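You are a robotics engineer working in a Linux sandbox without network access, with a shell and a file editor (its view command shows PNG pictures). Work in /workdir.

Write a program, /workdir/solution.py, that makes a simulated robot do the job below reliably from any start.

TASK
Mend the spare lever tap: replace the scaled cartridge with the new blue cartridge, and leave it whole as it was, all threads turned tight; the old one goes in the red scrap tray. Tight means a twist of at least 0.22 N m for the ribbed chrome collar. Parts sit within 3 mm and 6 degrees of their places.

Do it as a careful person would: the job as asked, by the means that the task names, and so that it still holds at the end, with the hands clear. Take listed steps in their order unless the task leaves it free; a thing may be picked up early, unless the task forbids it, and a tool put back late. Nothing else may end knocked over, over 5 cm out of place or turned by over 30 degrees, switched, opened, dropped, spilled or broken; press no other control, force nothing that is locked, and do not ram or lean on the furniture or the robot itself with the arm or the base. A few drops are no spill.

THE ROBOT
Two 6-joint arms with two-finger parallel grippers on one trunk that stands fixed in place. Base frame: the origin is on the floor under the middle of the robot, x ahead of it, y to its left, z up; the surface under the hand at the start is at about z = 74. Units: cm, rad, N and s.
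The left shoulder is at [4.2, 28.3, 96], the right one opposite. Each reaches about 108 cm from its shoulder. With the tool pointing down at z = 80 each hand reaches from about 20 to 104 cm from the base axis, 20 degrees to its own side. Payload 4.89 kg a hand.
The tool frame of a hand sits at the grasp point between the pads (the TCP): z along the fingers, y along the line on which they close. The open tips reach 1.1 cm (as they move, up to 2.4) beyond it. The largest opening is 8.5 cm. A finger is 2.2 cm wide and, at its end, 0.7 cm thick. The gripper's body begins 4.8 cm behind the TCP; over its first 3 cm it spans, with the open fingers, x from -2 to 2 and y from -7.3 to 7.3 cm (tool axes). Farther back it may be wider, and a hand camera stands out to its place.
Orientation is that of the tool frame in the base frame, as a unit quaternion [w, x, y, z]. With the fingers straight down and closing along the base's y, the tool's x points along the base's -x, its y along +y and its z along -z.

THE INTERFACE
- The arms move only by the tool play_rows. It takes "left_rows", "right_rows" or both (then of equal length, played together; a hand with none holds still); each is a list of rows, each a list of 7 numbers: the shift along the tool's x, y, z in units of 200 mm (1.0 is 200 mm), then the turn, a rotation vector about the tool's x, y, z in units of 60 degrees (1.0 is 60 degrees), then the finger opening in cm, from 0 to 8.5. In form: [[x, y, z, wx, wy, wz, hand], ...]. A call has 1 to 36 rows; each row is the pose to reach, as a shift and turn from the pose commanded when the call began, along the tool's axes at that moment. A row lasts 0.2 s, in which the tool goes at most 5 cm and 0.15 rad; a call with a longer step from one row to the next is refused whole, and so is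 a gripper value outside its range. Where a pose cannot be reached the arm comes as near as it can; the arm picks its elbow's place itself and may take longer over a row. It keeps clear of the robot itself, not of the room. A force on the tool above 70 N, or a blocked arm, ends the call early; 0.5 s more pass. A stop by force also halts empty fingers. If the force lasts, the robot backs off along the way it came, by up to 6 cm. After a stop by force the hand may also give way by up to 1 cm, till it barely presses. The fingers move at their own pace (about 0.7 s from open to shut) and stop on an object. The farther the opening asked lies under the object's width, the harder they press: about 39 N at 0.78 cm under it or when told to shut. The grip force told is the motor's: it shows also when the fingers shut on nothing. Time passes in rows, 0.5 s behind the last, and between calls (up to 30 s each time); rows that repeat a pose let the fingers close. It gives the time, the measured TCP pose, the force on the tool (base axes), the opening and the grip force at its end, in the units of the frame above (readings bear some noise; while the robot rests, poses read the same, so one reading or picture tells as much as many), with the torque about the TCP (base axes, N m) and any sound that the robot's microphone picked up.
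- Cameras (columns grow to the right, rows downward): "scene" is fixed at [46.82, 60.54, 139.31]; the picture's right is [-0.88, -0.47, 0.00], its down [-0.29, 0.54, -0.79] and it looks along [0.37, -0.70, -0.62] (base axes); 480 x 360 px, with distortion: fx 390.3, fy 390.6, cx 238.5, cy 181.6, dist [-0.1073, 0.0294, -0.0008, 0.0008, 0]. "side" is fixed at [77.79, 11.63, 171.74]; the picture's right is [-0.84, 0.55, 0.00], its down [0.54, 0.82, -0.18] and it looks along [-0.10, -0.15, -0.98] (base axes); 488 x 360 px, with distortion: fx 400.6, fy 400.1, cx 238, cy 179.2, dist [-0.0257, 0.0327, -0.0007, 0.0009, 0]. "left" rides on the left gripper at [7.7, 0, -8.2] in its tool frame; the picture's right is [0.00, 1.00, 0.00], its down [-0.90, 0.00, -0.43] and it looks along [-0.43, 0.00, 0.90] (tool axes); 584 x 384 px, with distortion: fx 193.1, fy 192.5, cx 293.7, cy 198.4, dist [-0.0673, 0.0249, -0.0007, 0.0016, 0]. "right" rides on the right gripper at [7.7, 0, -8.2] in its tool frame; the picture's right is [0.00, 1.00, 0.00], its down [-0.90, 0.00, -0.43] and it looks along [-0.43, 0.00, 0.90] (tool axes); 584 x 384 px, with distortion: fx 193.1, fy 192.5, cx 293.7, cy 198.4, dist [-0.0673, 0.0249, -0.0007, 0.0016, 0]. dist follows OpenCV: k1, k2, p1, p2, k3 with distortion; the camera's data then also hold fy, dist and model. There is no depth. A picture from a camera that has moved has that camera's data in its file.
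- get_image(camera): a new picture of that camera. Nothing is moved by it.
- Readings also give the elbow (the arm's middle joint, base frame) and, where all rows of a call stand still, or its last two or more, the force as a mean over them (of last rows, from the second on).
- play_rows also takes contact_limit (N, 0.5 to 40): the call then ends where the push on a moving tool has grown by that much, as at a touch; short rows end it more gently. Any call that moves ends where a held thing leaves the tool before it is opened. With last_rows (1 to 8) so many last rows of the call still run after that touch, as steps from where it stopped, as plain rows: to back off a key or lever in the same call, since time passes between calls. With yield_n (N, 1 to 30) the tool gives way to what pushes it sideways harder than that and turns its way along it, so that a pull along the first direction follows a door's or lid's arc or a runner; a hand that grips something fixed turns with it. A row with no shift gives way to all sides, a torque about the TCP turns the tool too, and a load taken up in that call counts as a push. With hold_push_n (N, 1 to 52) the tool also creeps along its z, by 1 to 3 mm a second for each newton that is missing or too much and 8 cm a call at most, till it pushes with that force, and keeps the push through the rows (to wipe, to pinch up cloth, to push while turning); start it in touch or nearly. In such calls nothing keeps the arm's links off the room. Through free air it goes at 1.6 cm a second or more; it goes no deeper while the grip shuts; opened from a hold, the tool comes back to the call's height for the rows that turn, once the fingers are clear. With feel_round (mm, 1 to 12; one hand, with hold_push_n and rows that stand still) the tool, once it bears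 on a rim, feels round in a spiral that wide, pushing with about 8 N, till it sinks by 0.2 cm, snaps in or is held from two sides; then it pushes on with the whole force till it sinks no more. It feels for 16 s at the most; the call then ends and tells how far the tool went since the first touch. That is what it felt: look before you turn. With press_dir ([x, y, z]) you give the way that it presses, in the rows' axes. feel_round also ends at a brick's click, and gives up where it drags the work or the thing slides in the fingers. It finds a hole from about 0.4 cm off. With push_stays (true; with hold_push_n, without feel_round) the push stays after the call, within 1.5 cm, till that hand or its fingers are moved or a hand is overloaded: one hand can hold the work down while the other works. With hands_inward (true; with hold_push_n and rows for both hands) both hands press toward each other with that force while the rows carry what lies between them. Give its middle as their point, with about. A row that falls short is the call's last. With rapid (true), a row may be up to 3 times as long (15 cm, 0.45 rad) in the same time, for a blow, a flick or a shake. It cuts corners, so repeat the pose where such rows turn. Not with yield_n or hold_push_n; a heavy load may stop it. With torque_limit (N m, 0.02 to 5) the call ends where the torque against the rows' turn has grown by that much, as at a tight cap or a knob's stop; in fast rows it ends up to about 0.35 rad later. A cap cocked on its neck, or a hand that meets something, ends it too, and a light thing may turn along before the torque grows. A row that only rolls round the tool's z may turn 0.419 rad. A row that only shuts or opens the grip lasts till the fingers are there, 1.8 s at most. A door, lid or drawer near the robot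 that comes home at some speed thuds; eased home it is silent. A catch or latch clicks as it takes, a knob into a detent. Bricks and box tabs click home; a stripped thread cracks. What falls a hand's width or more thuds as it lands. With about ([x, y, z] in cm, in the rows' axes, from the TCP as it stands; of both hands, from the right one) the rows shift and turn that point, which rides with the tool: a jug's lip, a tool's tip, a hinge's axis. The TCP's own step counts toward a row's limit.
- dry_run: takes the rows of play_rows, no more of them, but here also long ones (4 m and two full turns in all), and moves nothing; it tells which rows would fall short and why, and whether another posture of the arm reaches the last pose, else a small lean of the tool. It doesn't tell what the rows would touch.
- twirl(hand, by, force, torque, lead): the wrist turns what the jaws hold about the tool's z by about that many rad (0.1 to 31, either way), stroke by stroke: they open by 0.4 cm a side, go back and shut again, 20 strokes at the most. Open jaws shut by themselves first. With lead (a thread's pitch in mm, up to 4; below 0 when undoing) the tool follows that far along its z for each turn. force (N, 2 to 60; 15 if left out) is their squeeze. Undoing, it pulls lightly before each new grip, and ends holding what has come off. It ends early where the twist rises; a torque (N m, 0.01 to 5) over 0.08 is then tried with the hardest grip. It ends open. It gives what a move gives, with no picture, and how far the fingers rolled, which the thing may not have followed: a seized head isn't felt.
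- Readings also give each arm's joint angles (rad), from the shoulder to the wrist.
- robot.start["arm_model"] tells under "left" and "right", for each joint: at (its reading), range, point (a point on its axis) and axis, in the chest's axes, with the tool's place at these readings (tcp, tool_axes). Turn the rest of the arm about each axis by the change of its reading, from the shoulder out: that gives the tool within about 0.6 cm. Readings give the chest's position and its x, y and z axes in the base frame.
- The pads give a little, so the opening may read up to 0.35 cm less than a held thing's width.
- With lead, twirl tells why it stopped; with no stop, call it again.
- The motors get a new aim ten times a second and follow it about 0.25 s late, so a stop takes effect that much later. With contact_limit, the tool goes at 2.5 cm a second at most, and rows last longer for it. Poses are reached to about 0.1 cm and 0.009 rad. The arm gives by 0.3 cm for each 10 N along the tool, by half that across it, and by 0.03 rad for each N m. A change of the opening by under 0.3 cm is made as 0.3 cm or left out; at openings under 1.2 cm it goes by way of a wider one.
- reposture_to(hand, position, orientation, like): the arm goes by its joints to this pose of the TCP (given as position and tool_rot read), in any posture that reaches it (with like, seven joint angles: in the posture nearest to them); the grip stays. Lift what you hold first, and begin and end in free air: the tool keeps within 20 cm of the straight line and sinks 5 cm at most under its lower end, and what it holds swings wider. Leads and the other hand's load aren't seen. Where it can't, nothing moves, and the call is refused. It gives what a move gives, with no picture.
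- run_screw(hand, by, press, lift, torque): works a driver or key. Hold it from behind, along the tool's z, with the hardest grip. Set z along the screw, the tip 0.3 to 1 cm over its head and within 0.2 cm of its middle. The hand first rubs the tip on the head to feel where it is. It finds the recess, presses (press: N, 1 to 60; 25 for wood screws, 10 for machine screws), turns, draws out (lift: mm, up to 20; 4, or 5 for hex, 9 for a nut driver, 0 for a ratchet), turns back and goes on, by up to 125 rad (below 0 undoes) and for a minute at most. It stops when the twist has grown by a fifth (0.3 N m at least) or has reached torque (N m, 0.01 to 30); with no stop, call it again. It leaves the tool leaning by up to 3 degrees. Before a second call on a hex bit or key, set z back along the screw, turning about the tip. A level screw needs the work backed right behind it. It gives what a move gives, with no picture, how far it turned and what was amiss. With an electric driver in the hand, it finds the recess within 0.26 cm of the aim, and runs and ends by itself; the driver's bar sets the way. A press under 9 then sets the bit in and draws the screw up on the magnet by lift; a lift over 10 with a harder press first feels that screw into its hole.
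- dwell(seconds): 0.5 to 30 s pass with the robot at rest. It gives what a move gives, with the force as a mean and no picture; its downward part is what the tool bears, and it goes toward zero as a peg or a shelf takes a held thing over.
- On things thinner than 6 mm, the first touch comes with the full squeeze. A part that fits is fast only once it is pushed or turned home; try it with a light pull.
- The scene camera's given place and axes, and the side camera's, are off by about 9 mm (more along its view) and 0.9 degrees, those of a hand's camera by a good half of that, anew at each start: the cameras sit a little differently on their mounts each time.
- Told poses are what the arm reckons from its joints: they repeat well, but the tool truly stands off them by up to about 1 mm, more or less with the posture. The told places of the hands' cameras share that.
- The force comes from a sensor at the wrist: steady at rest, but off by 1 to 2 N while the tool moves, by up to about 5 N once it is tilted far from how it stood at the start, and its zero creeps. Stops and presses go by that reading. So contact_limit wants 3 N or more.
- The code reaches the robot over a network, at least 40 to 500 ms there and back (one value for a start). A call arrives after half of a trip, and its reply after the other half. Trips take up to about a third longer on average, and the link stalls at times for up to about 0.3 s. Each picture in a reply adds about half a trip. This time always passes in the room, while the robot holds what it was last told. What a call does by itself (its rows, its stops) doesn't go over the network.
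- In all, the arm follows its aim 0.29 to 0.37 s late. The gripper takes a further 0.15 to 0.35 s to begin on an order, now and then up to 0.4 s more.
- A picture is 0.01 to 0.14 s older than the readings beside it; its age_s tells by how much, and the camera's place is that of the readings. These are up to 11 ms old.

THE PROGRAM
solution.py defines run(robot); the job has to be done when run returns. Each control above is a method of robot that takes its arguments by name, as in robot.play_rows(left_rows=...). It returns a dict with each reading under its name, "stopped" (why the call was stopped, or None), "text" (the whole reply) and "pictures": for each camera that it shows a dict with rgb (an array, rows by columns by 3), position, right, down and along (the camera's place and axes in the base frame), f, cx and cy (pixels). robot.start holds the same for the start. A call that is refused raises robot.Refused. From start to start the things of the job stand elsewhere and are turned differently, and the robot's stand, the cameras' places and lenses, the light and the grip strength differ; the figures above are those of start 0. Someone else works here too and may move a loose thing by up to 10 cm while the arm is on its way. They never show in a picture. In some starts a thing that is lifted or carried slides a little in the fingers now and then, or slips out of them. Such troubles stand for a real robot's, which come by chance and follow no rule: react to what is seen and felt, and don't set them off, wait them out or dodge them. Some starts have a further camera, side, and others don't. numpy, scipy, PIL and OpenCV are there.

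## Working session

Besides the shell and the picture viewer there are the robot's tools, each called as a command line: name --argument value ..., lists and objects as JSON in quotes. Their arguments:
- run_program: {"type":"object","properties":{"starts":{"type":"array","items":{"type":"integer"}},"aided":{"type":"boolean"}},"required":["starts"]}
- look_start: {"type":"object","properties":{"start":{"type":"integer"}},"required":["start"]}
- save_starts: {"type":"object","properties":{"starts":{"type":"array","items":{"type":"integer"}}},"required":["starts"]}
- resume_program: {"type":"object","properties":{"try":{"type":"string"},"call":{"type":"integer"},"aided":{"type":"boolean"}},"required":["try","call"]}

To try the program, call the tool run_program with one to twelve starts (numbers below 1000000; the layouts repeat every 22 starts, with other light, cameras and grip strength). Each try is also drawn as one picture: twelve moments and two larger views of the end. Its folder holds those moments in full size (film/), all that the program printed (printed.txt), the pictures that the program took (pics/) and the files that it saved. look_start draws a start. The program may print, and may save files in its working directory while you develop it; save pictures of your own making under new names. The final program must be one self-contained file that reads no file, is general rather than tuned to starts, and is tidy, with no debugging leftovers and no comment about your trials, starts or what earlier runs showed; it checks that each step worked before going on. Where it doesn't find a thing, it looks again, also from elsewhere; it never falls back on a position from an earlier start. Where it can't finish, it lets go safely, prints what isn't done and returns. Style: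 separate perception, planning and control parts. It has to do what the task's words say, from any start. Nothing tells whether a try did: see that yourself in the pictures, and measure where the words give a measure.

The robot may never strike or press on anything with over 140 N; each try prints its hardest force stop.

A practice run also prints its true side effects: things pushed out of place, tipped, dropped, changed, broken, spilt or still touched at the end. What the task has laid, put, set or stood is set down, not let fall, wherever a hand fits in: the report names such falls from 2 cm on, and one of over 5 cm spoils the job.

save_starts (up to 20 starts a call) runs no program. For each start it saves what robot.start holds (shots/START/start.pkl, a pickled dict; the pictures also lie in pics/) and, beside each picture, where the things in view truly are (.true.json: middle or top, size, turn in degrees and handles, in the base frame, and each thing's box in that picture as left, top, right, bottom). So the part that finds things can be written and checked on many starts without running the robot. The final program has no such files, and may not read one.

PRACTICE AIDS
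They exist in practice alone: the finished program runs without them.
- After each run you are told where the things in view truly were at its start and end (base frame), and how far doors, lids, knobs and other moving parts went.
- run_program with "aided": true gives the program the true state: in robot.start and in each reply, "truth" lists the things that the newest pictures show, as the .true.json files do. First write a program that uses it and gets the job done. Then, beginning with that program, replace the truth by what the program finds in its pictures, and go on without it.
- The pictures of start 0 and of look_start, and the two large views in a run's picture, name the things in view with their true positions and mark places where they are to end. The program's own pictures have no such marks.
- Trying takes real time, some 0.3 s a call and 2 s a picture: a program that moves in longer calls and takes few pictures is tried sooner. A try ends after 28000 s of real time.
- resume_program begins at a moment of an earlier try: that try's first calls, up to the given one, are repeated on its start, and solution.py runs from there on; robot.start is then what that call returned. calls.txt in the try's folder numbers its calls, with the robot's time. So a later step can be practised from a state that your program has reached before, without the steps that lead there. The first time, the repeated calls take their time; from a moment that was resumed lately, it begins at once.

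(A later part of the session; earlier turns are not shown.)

```bash
cd /workdir && ls && wc -l src/*.py && cat mk.sh lg.sh && cat src/a_head.py src/a_parts.py
```

```text
__pycache__
devlib.py
dims.py
ed.py
ex1.py
ex2.py
ex3.py
ex4.py
ex5.py
ex6.py
ex7.py
ex8.py
ex9.py
gold.py
gold18.pkl
gold19.pkl
hyp.pkl
lg.sh
lib.py
mc.py
mk.sh
mkp.sh
mont.py
o0.txt
o1.txt
old
pics
pk.py
runs
shots
shp.py
solution.py
src
start0
t1.py
t10.py
t11.py
t12.py
t2.py
t3.py
t4.py
t5.py
t6.py
t7.py
t8.py
t9.py
tfind.py
v
   117 src/a_head.py
   142 src/a_parts.py
   206 src/b_bench.py
   280 src/b_find.py
   249 src/b_shape.py
   101 src/b_view.py
   437 src/c_plan.py
   400 src/d_control.py
    84 src/debug.py
   435 src/e_job.py
   162 src/exdrop.py
    13 src/exw.py
   191 src/proto.py
  2817 total
#!/bin/bash
# mk.sh [debug]
cd /workdir/src; python - "$@" <<'P'
import sys
parts=['a_head','a_parts','b_view','b_bench','b_shape','b_find','c_plan','d_control','e_job']+sys.argv[1:]
open('../solution.py','w').write('\n\n\n'.join(open(p+'.py').read().strip('\n') for p in parts)+'\n')
P
cd ..; python -m py_compile solution.py && wc -l solution.py; python -m pyflakes solution.py 2>/dev/null
#!/bin/bash
# lg.sh run start [from-pattern] [n]
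cut -c1-170 runs/$1_start$2/log.txt | grep -v " look \|follow_tap\|held_over_seat\|let_go" | sed -n "/${3:-=====}/,\$p" | head -${4:-40}
"""Replace the cartridge of the spare lever tap.

Units are cm, rad, N and N m. Poses are 4 x 4 matrices. The frames of the tap and
of its parts have z up the tap's axis, x toward the spout and y toward the blue dot.
"""
import functools
import itertools
from collections import namedtuple

import cv2
import numpy as np
from scipy import ndimage
from scipy.optimize import least_squares
from scipy.sparse import csr_matrix
from scipy.sparse.csgraph import dijkstra
from scipy.spatial.transform import Rotation

rad = np.radians
UP = np.array([0.0, 0.0, 1.0])


class Trouble(Exception):
    """A step did not work."""


class Dropped(Trouble):
    """A part has left the jaws."""


# ============================================================================
# Geometry
# ============================================================================

def pose(position=(0, 0, 0), rotvec=(0, 0, 0)):
    T = np.eye(4)
    T[:3, :3] = Rotation.from_rotvec(rotvec).as_matrix()
    T[:3, 3] = position
    return T


def shift(x=0.0, y=0.0, z=0.0):
    T = np.eye(4)
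    T[:3, 3] = x, y, z
    return T


def turn(x=0.0, y=0.0, z=0.0):
    return pose(rotvec=(x, y, z))


def raised(T, height):
    return shift(z=height) @ T


def placed(T, position):
    T = T.copy()
    T[:3, 3] = position
    return T


def inverse(T):
    return np.linalg.inv(T)


def apply(T, points):
    return np.asarray(points, float) @ T[:3, :3].T + T[:3, 3]


def unit(v):
    return v / np.linalg.norm(v, axis=-1, keepdims=True)


def wrap(angle):
    return (angle + np.pi) % (2 * np.pi) - np.pi


def rotvec_of(T):
    return Rotation.from_matrix(T[:3, :3]).as_rotvec()


def tilt_of(T):
    """Angle between a frame's z and the vertical."""
    return float(np.arccos(np.clip(T[2, 2], -1, 1)))


def lean_of(axis):
    """Rotation vector that takes the vertical to `axis` by the shortest way."""
    normal = np.cross(UP, axis)
    size = np.linalg.norm(normal)
    return normal / size * np.arctan2(size, axis[2]) if size > 1e-9 else np.array([np.pi * (axis[2] < 0), 0, 0])


def yaw_of(T):
    """Heading of a frame's x once the frame is stood upright."""
    x = Rotation.from_rotvec(-lean_of(T[:3, 2])).apply(T[:3, 0])
    return float(np.arctan2(x[1], x[0]))


def gap(A, B):
    """Distance and angle between two poses."""
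    D = inverse(A) @ B
    return float(np.linalg.norm(D[:3, 3])), float(np.linalg.norm(rotvec_of(D)))


FLIP = turn(x=np.pi)


def tool_pose(position, yaw, lean=(0, 0, 0)):
    """Fingers down with the hand's camera toward `yaw`, then leaned by a rotation vector."""
    return pose(position, lean) @ turn(z=yaw) @ FLIP


def finger_reach(opening):
    """How far the finger tips stand beyond the TCP."""
    return 1.1 + np.sqrt(5.715 ** 2 - (opening / 2 - 0.55) ** 2) - np.sqrt(5.715 ** 2 - 3.7 ** 2)


# ============================================================================
# The things of the job
# ============================================================================

LEVER, COLLAR, OLD, NEW = "lever", "collar", "old cartridge", "new cartridge"

TABLE_Z = 74.0
BOARD_Z = TABLE_Z + 1.1
BOARD_HALF = (13.45, 30.95)
TRAY_HALF, TRAY_RIM, TRAY_FLOOR = (5.0, 6.0), 2.2, 0.4
RING = 2.4, 0.0, 1.1

# The leaflet's stand, with room for its play, in the frame of the board's middle.
LEAFLET_FOOT = pose((-15.5, 0, -1.1), (0, rad(-25), 0))
LEAFLET = (-1.5, -25.0, 0.0), (0.0, 25.0, 30.5)

# In the tap's frame, whose origin is on the board's face.
PLATE = (-5.0, -6.5, 0.0), (7.7, 6.5, 1.45)
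SPOUT = (0.0, -1.2, 3.6), (11.0, 1.2, 6.5)
BODY = [(2.35, 0.0, 7.55), (2.1, 7.55, 8.5)]
BORE_TOP = 8.5
PLATE_DOTS = np.array([(0, -4.49, 1.48), (0, 4.49, 1.48)])
DOT_RADIUS = 0.85
SEAT = {OLD: 6.3, NEW: 6.3, COLLAR: 7.6, LEVER: 11.05}
SHORT_OF_SEAT = {OLD: 2.0, NEW: 2.0, COLLAR: 1.1, LEVER: 0.7}
THREAD_PITCH, THREAD_TURNS = 0.15, 3.0

# In the parts' own frames, whose origins are in the middle of their undersides.
CARTRIDGE = [(1.75, 0.0, 3.43), (1.3, 3.43, 4.6), (0.55, 4.6, 6.42)]
SECTIONS = {OLD: CARTRIDGE, NEW: CARTRIDGE, COLLAR: [(2.47, 0.0, 2.85)], LEVER: [(2.08, 0.0, 2.9)]}
WIDTH = {OLD: 3.5, NEW: 3.5, COLLAR: 4.94, LEVER: 4.15}
HANDLE = (0.0, -0.88, 2.1), (8.8, 0.88, 3.1)
NECK_DOTS = np.array([(0, -0.84, 4.61), (0, 0.84, 4.61)])
MIDDLE = {OLD: (0, 0, 1.9), NEW: (0, 0, 1.9), COLLAR: (0, 0, 1.45), LEVER: (0, 0, 1.55)}

# The ways in which each part can lie on a flat face, the upright one first.
ON_SIDE = pose((0, 0, 1.75), (0, np.pi / 2, 0))
RESTS = {
    OLD: [np.eye(4), ON_SIDE], NEW: [np.eye(4), ON_SIDE],
    COLLAR: [np.eye(4), raised(ON_SIDE, 0.72), pose((0, 0, 2.85), (np.pi, 0, 0))],
    LEVER: [np.eye(4), *(pose((0, 0, 2.05), (0, rad(7), 0)) @ turn(x=side * np.pi / 2) for side in (-1, 1)),
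            pose((0, 0, 3.1), (np.pi, 0, 0))]}

# Tints against the white table top: the logarithms of red over green and of blue over green.
BOARD_TINT, PLATE_TINT, TRAY_TINT = (-0.163, 0.015), (-0.08, 0.137), (0.7, 0.04)


class Solid:
    """A box, or the cylinder inside it, that takes up room."""

    def __init__(self, T, low, high, is_round=False):
        self.pose, self.frame = T, inverse(T)
        self.middle = (np.array(low, float) + high) / 2
        self.half = (np.array(high, float) - low) / 2
        self.is_round = is_round

    def distance(self, points):
        p = np.abs(apply(self.frame, points) - self.middle)
        if self.is_round:
            q = np.stack([np.hypot(p[..., 0], p[..., 1]) - self.half[0], p[..., 2] - self.half[2]], -1)
        else:
            q = p - self.half
        return np.linalg.norm(np.maximum(q, 0), axis=-1) + np.minimum(q.max(-1), 0)

    def corners(self, margin=0.0):
        angles = np.linspace(0, 2 * np.pi, 16, endpoint=False)
        around = np.column_stack([np.cos(angles), np.sin(angles)])
        around = around if self.is_round else around / np.abs(around).max(1, keepdims=True)
        points = np.array([(x, y, z) for x, y in around for z in (-1, 1)])
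        return apply(self.pose, self.middle + points * (self.half + margin))


def drum(T, radius, low, high):
    return Solid(T, (-radius, -radius, low), (radius, radius, high), True)


def part_solids(name, T):
    return [drum(T, *section) for section in SECTIONS[name]] + [Solid(T, *HANDLE)] * (name == LEVER)


def within(T, points, low, high):
    """Whether points lie over a rectangle in a frame's x-y plane."""
    local = apply(inverse(T), points)[..., :2]
    return np.all((local > low[:2]) & (local < high[:2]), -1)


class Bench:
    """What is known of the bench: the poses of the board, the tap, the tray, the ring and the parts."""

    def __init__(self):
        self.board = self.tap = self.tray = self.ring = None
        self.parts = {}

    def seat(self, name):
        return self.tap @ shift(z=SEAT[name])

    def move_tap(self, tap):
        """Note a new pose of the tap, which the parts on it follow."""
        for name in filter(self.is_on_tap, list(self.parts)):
            self.parts[name] = tap @ inverse(self.tap) @ self.parts[name]
        self.tap = tap

    def is_on_tap(self, name):
        """Whether a part sits straight on the tap, at its seat or a little short of it."""
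        if name not in self.parts:
            return False
        off = inverse(self.seat(name)) @ self.parts[name]
        return np.hypot(*off[:2, 3]) < 0.5 and -0.6 < off[2, 3] < SHORT_OF_SEAT[name] and tilt_of(off) < 0.15

    def solids(self, without=(), only=None):
        groups = {"floor": [Solid(shift(z=TABLE_Z), (-200, -200, -50), (200, 200, 0))]}
        if self.board is not None:
            groups["floor"].append(Solid(self.board, (*np.negative(BOARD_HALF), -2), (*BOARD_HALF, 0)))
            groups["leaflet"] = [Solid(self.board @ LEAFLET_FOOT, *LEAFLET)]
        if self.tap is not None:
            groups["plate"] = [Solid(self.tap, *PLATE)]
            groups["tap"] = [Solid(self.tap, *SPOUT), *(drum(self.tap, *section) for section in BODY)]
        if self.tray is not None:
            x, y = TRAY_HALF
            groups["floor"].append(Solid(self.tray, (-x, -y, 0), (x, y, TRAY_FLOOR)))
            groups["tray"] = [Solid(self.tray @ turn(z=quarter * np.pi / 2), (a - 0.3, -b, 0), (a, b, TRAY_RIM))
                              for quarter, (a, b) in enumerate(((x, y), (y, x)) * 2)]
        if self.ring is not None:
            groups["ring"] = [drum(self.ring, *RING)]
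        groups.update({name: part_solids(name, T) for name, T in self.parts.items()})
        return [solid for name in only or groups if name not in without for solid in groups[name]]

    def on_board(self, points, margin=0.0):
        half = np.subtract(BOARD_HALF, margin)
        return within(self.board, points, -half, half)

    def in_tray(self, points, margin=0.0):
        half = np.subtract(TRAY_HALF, margin)
        return within(self.tray, points, -half, half)

    def floor(self, points):
        """Height of the table, the board, the tray's floor or the tap's plate under the points."""
        height = np.where(self.on_board(points), BOARD_Z, TABLE_Z)
        height = np.where(self.in_tray(points), self.tray[2, 3] + TRAY_FLOOR, height)
        return np.where(within(self.tap, points, *PLATE), self.tap[2, 3] + PLATE[1][2], height)
```

```bash
cd /workdir && cat src/c_plan.py
```

```text
# ============================================================================
# Planning
# ============================================================================

Grasp = namedtuple("Grasp", "tool width cost", defaults=[0.0])

# Heights over a part's underside: of the TCP in a grasp from above, and of the pads in the other grasps.
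GRIP_HEIGHT = {LEVER: 2.45, COLLAR: 2.4, OLD: 3.7, NEW: 3.7}
TOP_GRIP_HEIGHT = 4.75
HOLD_HEIGHTS = {LEVER: (0.9, 1.7), COLLAR: (1.1, 1.8), OLD: (1.8, 2.5), NEW: (1.8, 2.5)}

# Heights over the board at which the parts are lined up with the tap, and at which they are let go on it.
HOVER = {NEW: 9.9, COLLAR: 14.0, LEVER: 14.0}
LET_GO = {NEW: 8.5, COLLAR: 8.1, LEVER: 11.1}


class Kinematics:
    """Reach and link positions of one arm, from the robot's own arm model."""

    def __init__(self, start, side):
        model = start["arm_model"][side]
        points = np.array(model["point"]) + start["chest position"]
        across = unit(np.array(model["axis"][1]))
        outward = unit(np.array(model["axis"][5]))
        tcp = np.array(model["tcp"]) + start["chest position"]
        tool_z = unit(np.array(model["tool_axes"][2]))

        def in_plane(v):
            return float(np.linalg.norm(v - across * (v @ across)))

        self.shoulder = points[0]
        self.upper = in_plane(points[3] - points[1])
        self.fore = in_plane(points[4] - points[3])
        self.offset = float((points[5] - points[0]) @ across)
        self.wrist = abs(float((points[6] - points[5]) @ outward))
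        self.hand = float((tcp - points[5]) @ tool_z)
        self.roll_limit = model["range"][6][1] - 0.08

    def solve(self, poses):
        """Spare reach, wrist roll, heading of the arm and its joints' places for an array of poses."""
        poses = np.asarray(poses).reshape(-1, 4, 4)
        x, z = poses[:, :3, 0], poses[:, :3, 2]
        outer = poses[:, :3, 3] - self.hand * z
        d = outer - self.shoulder
        radius = np.maximum(np.hypot(d[:, 0], d[:, 1]), abs(self.offset) + 1)
        heading = np.arctan2(d[:, 1], d[:, 0]) - np.arcsin(self.offset / radius)
        ahead = np.stack([np.cos(heading), np.sin(heading), 0 * heading], 1)
        across = np.cross(UP, ahead)
        link = np.cross(z, across)
        regular = np.linalg.norm(link, axis=1)
        link = unit(link)
        inner = outer - self.wrist * link
        end = inner - self.offset * across
        r, h = np.sum((end - self.shoulder) * ahead, 1), end[:, 2] - self.shoulder[2]
        span = np.hypot(r, h)
        cosine = (self.upper ** 2 + span ** 2 - self.fore ** 2) / (2 * self.upper * span)
        rise = np.arctan2(h, r) + np.arccos(np.clip(cosine, -1, 1))
        elbow = self.shoulder + self.upper * (np.cos(rise)[:, None] * ahead + np.sin(rise)[:, None] * UP)
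        roll = np.arctan2(np.sum(np.cross(-link, x) * z, 1), np.sum(-link * x, 1))
        spare = np.minimum(self.upper + self.fore - span, span - 28)
        spare = np.where((np.abs(roll) < self.roll_limit) & (regular > 0.4), spare, -10)
        return dict(spare=spare, roll=roll, heading=heading, outer=outer, inner=inner, end=end, elbow=elbow)

    def spare(self, poses):
        return float(self.solve(poses)["spare"].min())

    def heading(self, position):
        return float(self.solve(tool_pose(position, 0))["heading"][0])

    def rolled(self, position, roll, tilt=0.0):
        """Pose with the given wrist roll, the fingers leaning away from the shoulder by `tilt`."""
        heading = self.heading(position)
        lean = -tilt * np.array([-np.sin(heading), np.cos(heading), 0])
        return tool_pose(position, heading + np.pi - roll, lean)

    def between(self, A, B, step, angle, least=1):
        """Poses from A (left out) to B that turn the way the wrist can."""
        leans, yaws = [], []
        for T, state in zip((A, B), self.solve([A, B])["heading"]):
            upright = T @ FLIP
            leans.append(lean_of(upright[:3, 2]))
            yaws.append(state + np.pi + wrap(yaw_of(upright) - state - np.pi))
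        distance, swing = gap(A, B)
        if swing < 0.5 and abs(yaws[1] - yaws[0]) > 5.5 and self.solve([A, B])["roll"].prod() > 0:
            yaws[1] = yaws[0] + wrap(yaws[1] - yaws[0])
        swing = np.linalg.norm(leans[1] - leans[0]) + abs(yaws[1] - yaws[0])
        count = int(max(least, np.ceil(distance / step), np.ceil(swing / angle)))
        s = np.arange(1, count + 1)[:, None] / count
        rotation = (Rotation.from_rotvec(leans[0] + s * (leans[1] - leans[0]))
                    * Rotation.from_rotvec((yaws[0] + s * (yaws[1] - yaws[0])) * UP))
        poses = np.tile(np.eye(4), (count, 1, 1))
        poses[:, :3, :3] = rotation.as_matrix() @ FLIP[:3, :3]
        poses[:, :3, 3] = A[:3, 3] + s * (B[:3, 3] - A[:3, 3])
        return list(poses)


def hand_spheres(opening):
    """Spheres (x, y, z, radius) that cover the gripper and its camera, in the tool frame."""
    half, tip = opening / 2, finger_reach(opening)
    spheres = [(7.7, 0, -8.2, 2.4), (5.0, 0, -10.5, 2.0), (-4.8, 0, -10.0, 2.4), (-4.8, 0, -12.5, 2.4),
               (0, 0, -7.0, 2.4), (0, 0, -10.0, 4.2), (0, 0, -14.0, 4.5), (0, 0, -19.0, 5.0)]
    for side in (-1, 1):
        for x in (-0.7, 0.7):
            spheres += [(x, side * (half + 0.35), tip - 0.45, 0.45), (x, side * (half + 0.5), tip - 1.5, 0.6),
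                        (x, side * (half + 0.8), tip - 2.8, 0.85)]
        spheres += [(0, side * (half + 1.3), tip - 4.6, 1.4), (0, side * (half + 1.6), tip - 6.6, 1.8),
                    (0, side * 3.5, -7.0, 2.2)]
    return np.array(spheres, float)


def part_spheres(name, T):
    """Spheres that roughly fill a part at a pose."""
    spheres = [(0, 0, 0.5, 0.5)] + [(x, 0, 2.5, 0.8) for x in (3.0, 4.3, 5.6, 6.9, 8.1) * (name == LEVER)]
    for radius, low, high in SECTIONS[name]:
        angles = np.arange(0, 2 * np.pi, 1.1 / radius)
        spheres += [((radius - 0.5) * np.cos(a), (radius - 0.5) * np.sin(a), z, 0.5)
                    for z in {low + 0.5, high - 0.5} for a in angles]
    spheres = np.array(spheres)
    return np.column_stack([apply(T, spheres[:, :3]), spheres[:, 3]])


def clearance(poses, spheres, solids):
    """Least distance from the solids of spheres that ride on each of many poses."""
    centres = spheres[:, :3] @ poses[:, :3, :3].transpose(0, 2, 1) + poses[:, None, :3, 3]
    return np.min([(solid.distance(centres) - spheres[:, 3]).min(1) for solid in solids], 0)


def turn_between(poses, T):
    """A measure of the turn from a pose to each of many: the angle's square for small ones, 4 at the most."""
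    return 3 - np.einsum("nij,ij->n", poses[:, :3, :3], T[:3, :3])


def opening_for(width, is_tight=False):
    return width + 1.0 if is_tight else float(np.clip(width + 2.2, 3.5, 8.3))


def top_grasp(name, height, tilt=0.0, spin=0.0):
    """The tool in a part's frame: from above, with the TCP on its axis, tilted toward the hand's camera."""
    return Grasp(pose((0, 0, height + 0.8 * abs(np.sin(tilt))), spin * UP) @ turn(y=tilt) @ FLIP, WIDTH[name])


def fitting_grasps(name):
    """Grasps in which a loose part can be brought to its place."""
    if name == LEVER:
        return [top_grasp(name, GRIP_HEIGHT[name], 0, spin) for spin in (0, np.pi)]
    tilts = [0] if name == COLLAR else rad(np.arange(-20, 26, 5))
    return [top_grasp(name, GRIP_HEIGHT[name], tilt) for tilt in tilts]


@functools.lru_cache
def turning_grasps(name):
    """Grasps from all sides, in which a fallen part can be taken and turned over. Those with a cost are makeshifts."""
    lengthwise, endwise = turn(z=np.pi / 2), turn(x=np.pi / 2)
    holds = [(shift(z=height), WIDTH[name], 0) for height in HOLD_HEIGHTS[name]]
    if name == LEVER:
        holds += [(shift(z=0.7) @ lengthwise, WIDTH[name], 0), (shift(4.2, 0, 2.55) @ endwise, 0.6, 0),
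                  (shift(6.8, 0, 2.7) @ endwise, 0.5, 2), (shift(z=1.4) @ endwise, 2.8, 2),
                  (shift(3.9, 0, 2.55), 1.73, 2), (shift(6.8, 0, 2.7), 1.73, 3)]
    elif name == COLLAR:
        holds += [(shift(z=1.42) @ endwise, 2.85, 2)]
    else:
        holds += [(shift(z=5.9), 1.0, 3), (shift(z=3.2) @ endwise, 6.4, 3)]
    grasps, solids = [], part_solids(name, np.eye(4))
    for (frame, width, cost), depth, angle, spin in itertools.product(
            holds, (0.9, 0.45), np.arange(32) * np.pi / 16, (0, np.pi)):
        tool = frame @ turn(y=angle) @ turn(z=spin) @ FLIP @ shift(z=depth - finger_reach(width))
        poses = np.array([tool, tool @ shift(z=-2)])
        if all(clearance(poses, hand_spheres(opening_for(width, tight)), solids).min() > 0.1 for tight in (True, False)):
            grasps.append(Grasp(tool, width, cost + 3 * (depth < 0.9)))
    return grasps


def spun(name, T):
    """The poses that a part cannot be told from by its shape."""
    if name == LEVER:
        return T[None]
    level = T @ turn(z=np.arctan2(-T[2, 1], -T[2, 0]))
    return np.array([level @ turn(z=angle) for angle in np.arange(24) * np.pi / 12])


def shortest_path(cost, first, last, rise):
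    """Cheapest path through a grid of steps by heights, as pairs of indices, and its cost."""
    index = np.arange(cost.size).reshape(cost.shape)
    rows, columns = cost.shape
    links = []
    for di, dj in ((0, 1), (1, 0), (1, 1), (1, -1), (1, 2), (1, -2), (2, 1), (2, -1)):
        a = index[:rows - di, max(0, -dj):columns - max(0, dj)].ravel()
        b = a + di * columns + dj
        links.append((np.hypot(di, rise * dj) * (cost.flat[a] + cost.flat[b]) / 2, a, b))
    weights, a, b = map(np.concatenate, zip(*links))
    totals, before = dijkstra(csr_matrix((weights, (a, b)), (cost.size,) * 2), False, index[0, first], True)
    path = [index[-1, last]]
    while before[path[-1]] >= 0:
        path.append(before[path[-1]])
    return np.unravel_index(path[::-1], cost.shape), totals[path[0]]


class Planner:
    """Finds poses and ways for one arm that are within reach and clear of the bench."""

    SPARE, APPROACH, BARRED = 0.25, 4.5, 1e6

    def __init__(self, kinematics, bench):
        self.kin, self.bench = kinematics, bench
        self.failed = []

    def room(self, poses, opening, load=None, without=()):
        """Least distance of the arm, the hand and its load from the things, for each pose."""
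        poses = np.asarray(poses).reshape(-1, 4, 4)
        spheres = np.vstack([hand_spheres(opening)] + ([part_spheres(*load)] if load else []))
        state, solids = self.kin.solve(poses), self.bench.solids(without)
        links = np.stack([state["outer"], state["inner"],
                          *(state["end"] + s * (state["elbow"] - state["end"]) for s in (0, 0.25, 0.5, 0.75))], 1)
        return np.minimum(clearance(poses, spheres, solids),
                          np.min([solid.distance(links).min(1) for solid in solids], 0) - 6.5)

    def way(self, start, goal, opening, load=None):
        """Poses along a clear way between two free poses, or None. A load is kept low."""
        least = min(0.4, self.room([start, goal], opening, load).min() - 0.2)
        spare = min(self.SPARE, self.kin.spare([start, goal])) - 0.15
        low, high = sorted([start[2, 3], goal[2, 3]])
        heights = np.arange(low, max(high + 4, BOARD_Z + 24), 0.5)
        ends = [int(np.argmin(np.abs(heights - T[2, 3]))) for T in (start, goal)]
        middle = self.kin.between(start, goal, 99, 99, 2)[0]
        for back, aside in ((0, 0), (6, 0), (3, 8), (3, -8), (14, 0), (8, 16), (8, -16)):
            offset = apply(turn(z=self.kin.heading(middle[:3, 3])), (-back, aside, 0))
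            corners = [start, shift(*offset) @ middle, goal]
            track = np.array([start] + [T for A, B in zip(corners, corners[1:])
                                        for T in self.kin.between(A, placed(B, (*B[:2, 3], A[2, 3])), 1.0, 0.065)])
            poses = np.repeat(track[:, None], len(heights), 1)
            poses[:, :, 2, 3] = heights
            poses[0, ends[0]], poses[-1, ends[1]] = start, goal
            room = self.room(poses, opening, load).reshape(poses.shape[:2])
            state = self.kin.solve(poses)
            cost = 1 + 25 * np.maximum(1.5 - room, 0) ** 2 + (0.25 if load else 0) * (heights - low)
            cost[(room < least) | (state["spare"].reshape(room.shape) < spare)] = 10 * self.BARRED
            path, total = shortest_path(cost, *ends, 0.5)
            if total < self.BARRED and np.abs(np.diff(state["roll"].reshape(room.shape)[path])).max() < 1:
                return list(poses[path][1:])
        return None

    def lift(self, tool, opening, load):
        """Height by which to raise a part that has just been gripped, so that it comes clear."""
        heights = np.arange(1.2, 8, 0.3)
        clear = self.room([raised(tool, height) for height in heights], opening, load) > 0.7
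        return heights[np.argmax(clear)]

    def effort(self, tools, name, width, is_tight=False):
        """Cost of opening or shutting the jaws about a part at each of many tool poses; infinite where it can't be."""
        shape = tools.shape[:-2]
        tools = tools.reshape(-1, 4, 4)
        cost = np.full(len(tools), np.inf)
        tilt = np.arccos(np.clip(-tools[:, 2, 2], -1, 1))
        backs = tools @ shift(z=-self.APPROACH)
        spare = np.min([self.kin.solve(poses)["spare"] for poses in (tools, backs, shift(z=1.5) @ tools)], 0)
        k = np.flatnonzero((spare > self.SPARE) & (tilt < rad(62)))
        floor = self.bench.solids(only=("floor", "plate"))
        k = k[clearance(tools[k], hand_spheres(width), floor) > 0.1]
        if len(k):
            opening = opening_for(width, is_tight)
            sides = clearance(tools[k], hand_spheres(opening), self.bench.solids(("floor", name)))
            room = np.minimum(*(self.room(poses[k], opening, None, (name,)) for poses in (tools, backs)))
            cost[k] = np.where(room > 0.1, (tilt[k] / 0.6) ** 2 + 1.5 / (0.2 + np.abs(sides)) + 0.5 / (0.3 + spare[k])
                               + 0.03 * self.kin.solve(tools[k])["roll"] ** 2, np.inf)
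        for T in self.failed:
            same = (np.linalg.norm(tools[:, :3, 3] - T[:3, 3], axis=1) < 2)
            cost += 3 * (same & (turn_between(tools, T) < 0.15))
        return cost.reshape(shape)

    def opening(self, tool, name, width):
        """The widest useful opening of the jaws about a part for which there is room."""
        for opening in np.linspace(opening_for(width), opening_for(width, True), 7):
            if self.room([tool, tool @ shift(z=-2)], opening, None, (name,)).min() > 0.3:
                break
        return float(opening)

    def on_tap_grasp(self, name, roll=0.0, height=None):
        """The tool from straight above about a part on the tap, at about a wrist roll."""
        T = self.bench.parts[name]
        if name != LEVER:
            return self.kin.rolled(apply(T, (0, 0, height or GRIP_HEIGHT[name])), roll)
        tools = np.array([T @ grasp.tool for grasp in fitting_grasps(name)])
        return tools[np.argmin(np.abs(self.kin.solve(tools)["roll"]))]

    def over_tap(self, name, held, near, may_spin=True, lever_turn=0.0):
        """Tool pose that holds a part level over the tap's axis, and its cost.

        Round parts may be spun to suit the arm.
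        """
        T = self.bench.tap @ pose(HOVER[name] * UP, lever_turn * UP)
        if name != LEVER:
            T = placed(turn(z=yaw_of(near @ held)), T[:3, 3])
        angles = np.arange(-18, 18) * np.pi / 18 if may_spin and name != LEVER else [0]
        tools = np.array([T @ turn(z=angle) for angle in angles]) @ inverse(held)
        state = self.kin.solve(tools)
        cost = self.effort(shift(z=LET_GO[name] - HOVER[name]) @ tools, name, WIDTH[name])
        cost += np.where(state["spare"] > self.SPARE, 0.2 * turn_between(tools, near) + 0.4 * state["roll"] ** 2, np.inf)
        return tools[np.argmin(cost)], cost.min()

    def in_tray(self, held, near):
        """Tool pose that sets the old cartridge on the tray's floor, standing or lying, and its cost."""
        rest = RESTS[OLD][0] if abs(held[2, 2]) > 0.8 else RESTS[OLD][1] @ turn(z=np.arctan2(held[2, 1], held[2, 0]))
        offsets = np.array(list(itertools.product((-1.5, 0, 1.5), (-2, 0, 2))))
        parts = np.array([self.bench.tray @ pose((x, y, TRAY_FLOOR), (0, 0, yaw)) @ shift(-3 * rest[0, 2]) @ rest
                          for x, y in offsets for yaw in np.arange(36) * np.pi / 18])
        tools = parts @ inverse(held)
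        cost = self.effort(tools, OLD, WIDTH[OLD]) + 0.2 * turn_between(tools, near)
        room = clearance(parts, part_spheres(OLD, np.eye(4)), self.bench.solids(("floor", OLD)))
        cost += np.where(room > 0.5, 1 / np.maximum(room, 0.5), np.inf)
        return tools[np.argmin(cost)], cost.min()

    def old_grasp(self):
        """The least tilted grasp of the old cartridge in the tap that also reaches into the tray."""
        T = self.bench.parts[OLD]
        options = []
        for tilt in rad(np.arange(0, 26, 5)):
            tool = self.kin.rolled(apply(T, (0, 0, TOP_GRIP_HEIGHT + 0.8 * np.sin(tilt))), 0, tilt)
            options.append((min(self.in_tray(inverse(tool) @ T, tool)[1], 20) + 2 * tilt, tool))
        return min(options, key=lambda option: option[0])[1]

    def fitting_grasp(self, name):
        """The best tool pose at which to take a loose part to its place, or None."""
        grasps = fitting_grasps(name) + [grasp for grasp in turning_grasps(name) if name == OLD and not grasp.cost]
        tools = spun(name, self.bench.parts[name])[None] @ np.array([grasp.tool for grasp in grasps])[:, None]
        picks = self.effort(tools, name, WIDTH[name], True)
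        options = [(np.inf, None)]
        for k in np.argsort(picks.min(1))[:24]:
            if np.isfinite(picks[k].min()):
                tool, held = tools[k, np.argmin(picks[k])], inverse(grasps[k].tool)
                _, cost = self.in_tray(held, tool) if name == OLD else self.over_tap(name, held, tool)
                options.append((picks[k].min() + cost + (k >= len(fitting_grasps(name))), tool))
        return min(options, key=lambda option: option[0])[1]

    def spots(self, name, wanted, spacing, count):
        """Places on the board that are well within reach, with up to `wanted` cm of room, near the tap."""
        points = grid_on(self.bench.board, (-9.5, -27), (9.5, 27), 1.0).reshape(-1, 3)
        free = np.min([solid.distance(points + UP) for solid in self.bench.solids(("floor", name))], 0)
        spare = self.kin.solve([self.kin.rolled(point + 3 * UP, 0) for point in points])["spare"]
        score = np.minimum(free, wanted) + 0.25 * np.minimum(spare, 10) - 9 * (spare < 0.8) - 9 * (free < 3.2)
        score -= 0.12 * np.linalg.norm(points - self.bench.tap[:3, 3], axis=1)
        chosen = []
        for _ in range(count):
            chosen.append(points[np.argmax(score)])
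            score[np.linalg.norm(points - chosen[-1], axis=1) < spacing] = -np.inf
        return chosen

    def site_costs(self, name, parts):
        """Cost of each of many poses for leaving a part there."""
        spheres = part_spheres(name, np.eye(4))
        room = clearance(parts, spheres, self.bench.solids(("floor", name)))
        on_green = [self.bench.on_board(apply(T, spheres[:, :3]), 1.2).all() for T in parts]
        return np.where(room > 0.8, 4 / np.clip(room, 0.8, 4) + 0.8 * np.logical_not(on_green), np.inf)

    def parking(self, name, held, near):
        """Tool pose that stands a held part on the board, out of the way."""
        yaw = yaw_of(near @ held)
        parts = np.array([pose(spot, (0, 0, yaw + angle)) for spot in self.spots(name, 5, 2, 25)
                          for angle in np.arange(-12, 12) * np.pi / 12])
        tools = parts @ inverse(held)
        cost = self.effort(shift(z=0.3) @ tools, name, WIDTH[name]) + self.site_costs(name, parts)
        cost += 0.2 * turn_between(tools, near) - 0.1 * np.minimum(self.kin.solve(tools)["spare"], 10)
        cost += 0.06 * np.linalg.norm(parts[:, :2, 3] - self.bench.tap[:2, 3], axis=1)
        return tools[np.argmin(cost)] if np.isfinite(cost.min()) else None

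    def right_below(self, tool, name, held):
        """Tool pose that sets a part down on the nearest free spot just as it is held."""
        spots = np.array(self.spots(name, 6, 3, 20))
        points = apply(tool @ held, SHAPES[name].patches)
        tools = np.array([shift(*spot - (*points[:, :2].mean(0), points[:, 2].min())) @ tool for spot in spots])
        return tools[np.argmin(np.minimum(self.effort(tools, name, WIDTH[name]), 99) + 0.05 * np.arange(len(spots)))]

    def is_parked(self, name):
        """Whether a loose part stands upright and free."""
        T = self.bench.parts[name]
        room = clearance(T[None], part_spheres(name, np.eye(4)), self.bench.solids(("floor", name)))[0]
        return tilt_of(T) < 0.3 and T[2, 3] < BOARD_Z + 0.6 and room > 0.5 and not self.bench.in_tray(T[:3, 3])

    def leaning(self, name, parts, tool, most):
        """Tool poses that set a part down leaning by up to `most`, so that it falls into the given poses."""
        tools = parts @ tool
        leans = np.array([lean_of(-T[:3, 2]) for T in tools])
        size = np.linalg.norm(leans, axis=1, keepdims=True) + 1e-9
        motions = np.column_stack([parts[:, :3, 3] * 0, -leans * np.clip(size - 0.55, 0, most) / size])
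        pivots = motion_matrices(np.column_stack([parts[:, :3, 3], 0 * leans]))
        parts_now = pivots @ motion_matrices(motions) @ np.linalg.inv(pivots) @ parts
        lowest = (parts_now[:, 2, :3] @ SHAPES[name].points[::23].T).min(1) + parts_now[:, 2, 3]
        parts_now[:, 2, 3] += BOARD_Z - lowest
        return parts_now @ tool, np.linalg.norm(motions, axis=1)

    def turn_over(self, name):
        """The first move toward standing a part upright on a free spot, or None.

        A move is a tool pose to take it at, its width there, a tool pose to leave it at and the pose that it gets.
        """
        here = spun(name, self.bench.parts[name])
        firsts = [(self.effort(here @ grasp.tool, name, grasp.width, True) + grasp.cost, grasp)
                  for grasp in turning_grasps(name)]
        firsts.sort(key=lambda first: first[0].min())
        firsts, grasps = zip(*[first for rank, first in enumerate(firsts) if rank < 20 or not first[1].cost])
        rests = RESTS[name][:-1] if name in (LEVER, COLLAR) else RESTS[name]
        parts = np.array([pose(spot, (0, 0, yaw)) @ shift(-2 * rest[0, 2]) @ rest for rest in rests
                          for spot in self.spots(name, 9, 7, 4) for yaw in np.arange(16) * np.pi / 8])
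        upright, site_costs = parts[:, 2, 2] > 0.9, self.site_costs(name, parts)
        most = np.where(upright & (name in (LEVER, COLLAR)), 0.6, 0.12)[:, None]
        takes, puts, tools = [], [], []
        for grasp in grasps:
            takes.append(self.effort(parts @ grasp.tool, name, grasp.width) + grasp.cost)
            options = [self.leaning(name, parts, grasp.tool, share * most) for share in (0, 0.5, 1)]
            costs = np.array([self.effort(poses, name, grasp.width) + 8 * lean ** 2 for poses, lean in options])
            puts.append(costs.min(0) + site_costs)
            tools.append(np.array([poses for poses, _ in options])[costs.argmin(0), np.arange(len(parts))])
        firsts, takes, puts = map(np.array, (firsts, takes, puts))
        ready = np.min([self.effort(parts @ grasp.tool, name, grasp.width) for grasp in fitting_grasps(name)], 0)
        onward = np.where(upright, np.minimum(ready, 6), np.inf)
        onward = np.where(upright, onward, 3 + (takes + (puts + onward).min(1, keepdims=True)).min(0))
        total = firsts.min(1, keepdims=True) + puts + onward
        if not np.isfinite(total.min()):
            return None
        g, site = np.unravel_index(np.argmin(total), total.shape)
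        return here[np.argmin(firsts[g])] @ grasps[g].tool, grasps[g].width, tools[g][site], parts[site]

    def vantages(self, target, distance, count, load=None):
        """Tool poses from which the hand's camera sees a point from different sides."""
        options = []
        for roll, tilt, extra in itertools.product(rad([0, 55, -55, 110, -110, 160, -160]), (0, 0.35, 0.6), (0, 4, 8)):
            tool = self.kin.rolled(target, roll, tilt) @ shift(z=-distance - extra)
            options.append((tool, apply(tool, (7.7, 0, -8.2)), 0.15 * tilt + 0.02 * extra + 0.02 * abs(roll)))
        tools, eyes, cost = map(np.array, zip(*options))
        sight = target + np.linspace(0.2, 1, 16)[:, None, None] * (eyes - target)
        cost += 0.4 * (np.min([solid.distance(sight) for solid in self.bench.solids()], (0, 1)) < 0.8)
        cost[(self.kin.solve(tools)["spare"] < 2 * self.SPARE) | (self.room(tools, 8.5, load) < 1.5)] = np.inf
        directions, apart, chosen = unit(eyes - target), np.full(len(tools), 0.6), []
        while len(chosen) < count and np.isfinite(cost.min()):
            k = np.argmin(cost - apart)
            chosen.append(tools[k])
            apart, cost[k] = np.minimum(apart, np.linalg.norm(directions - directions[k], axis=1)), np.inf
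        return chosen
```

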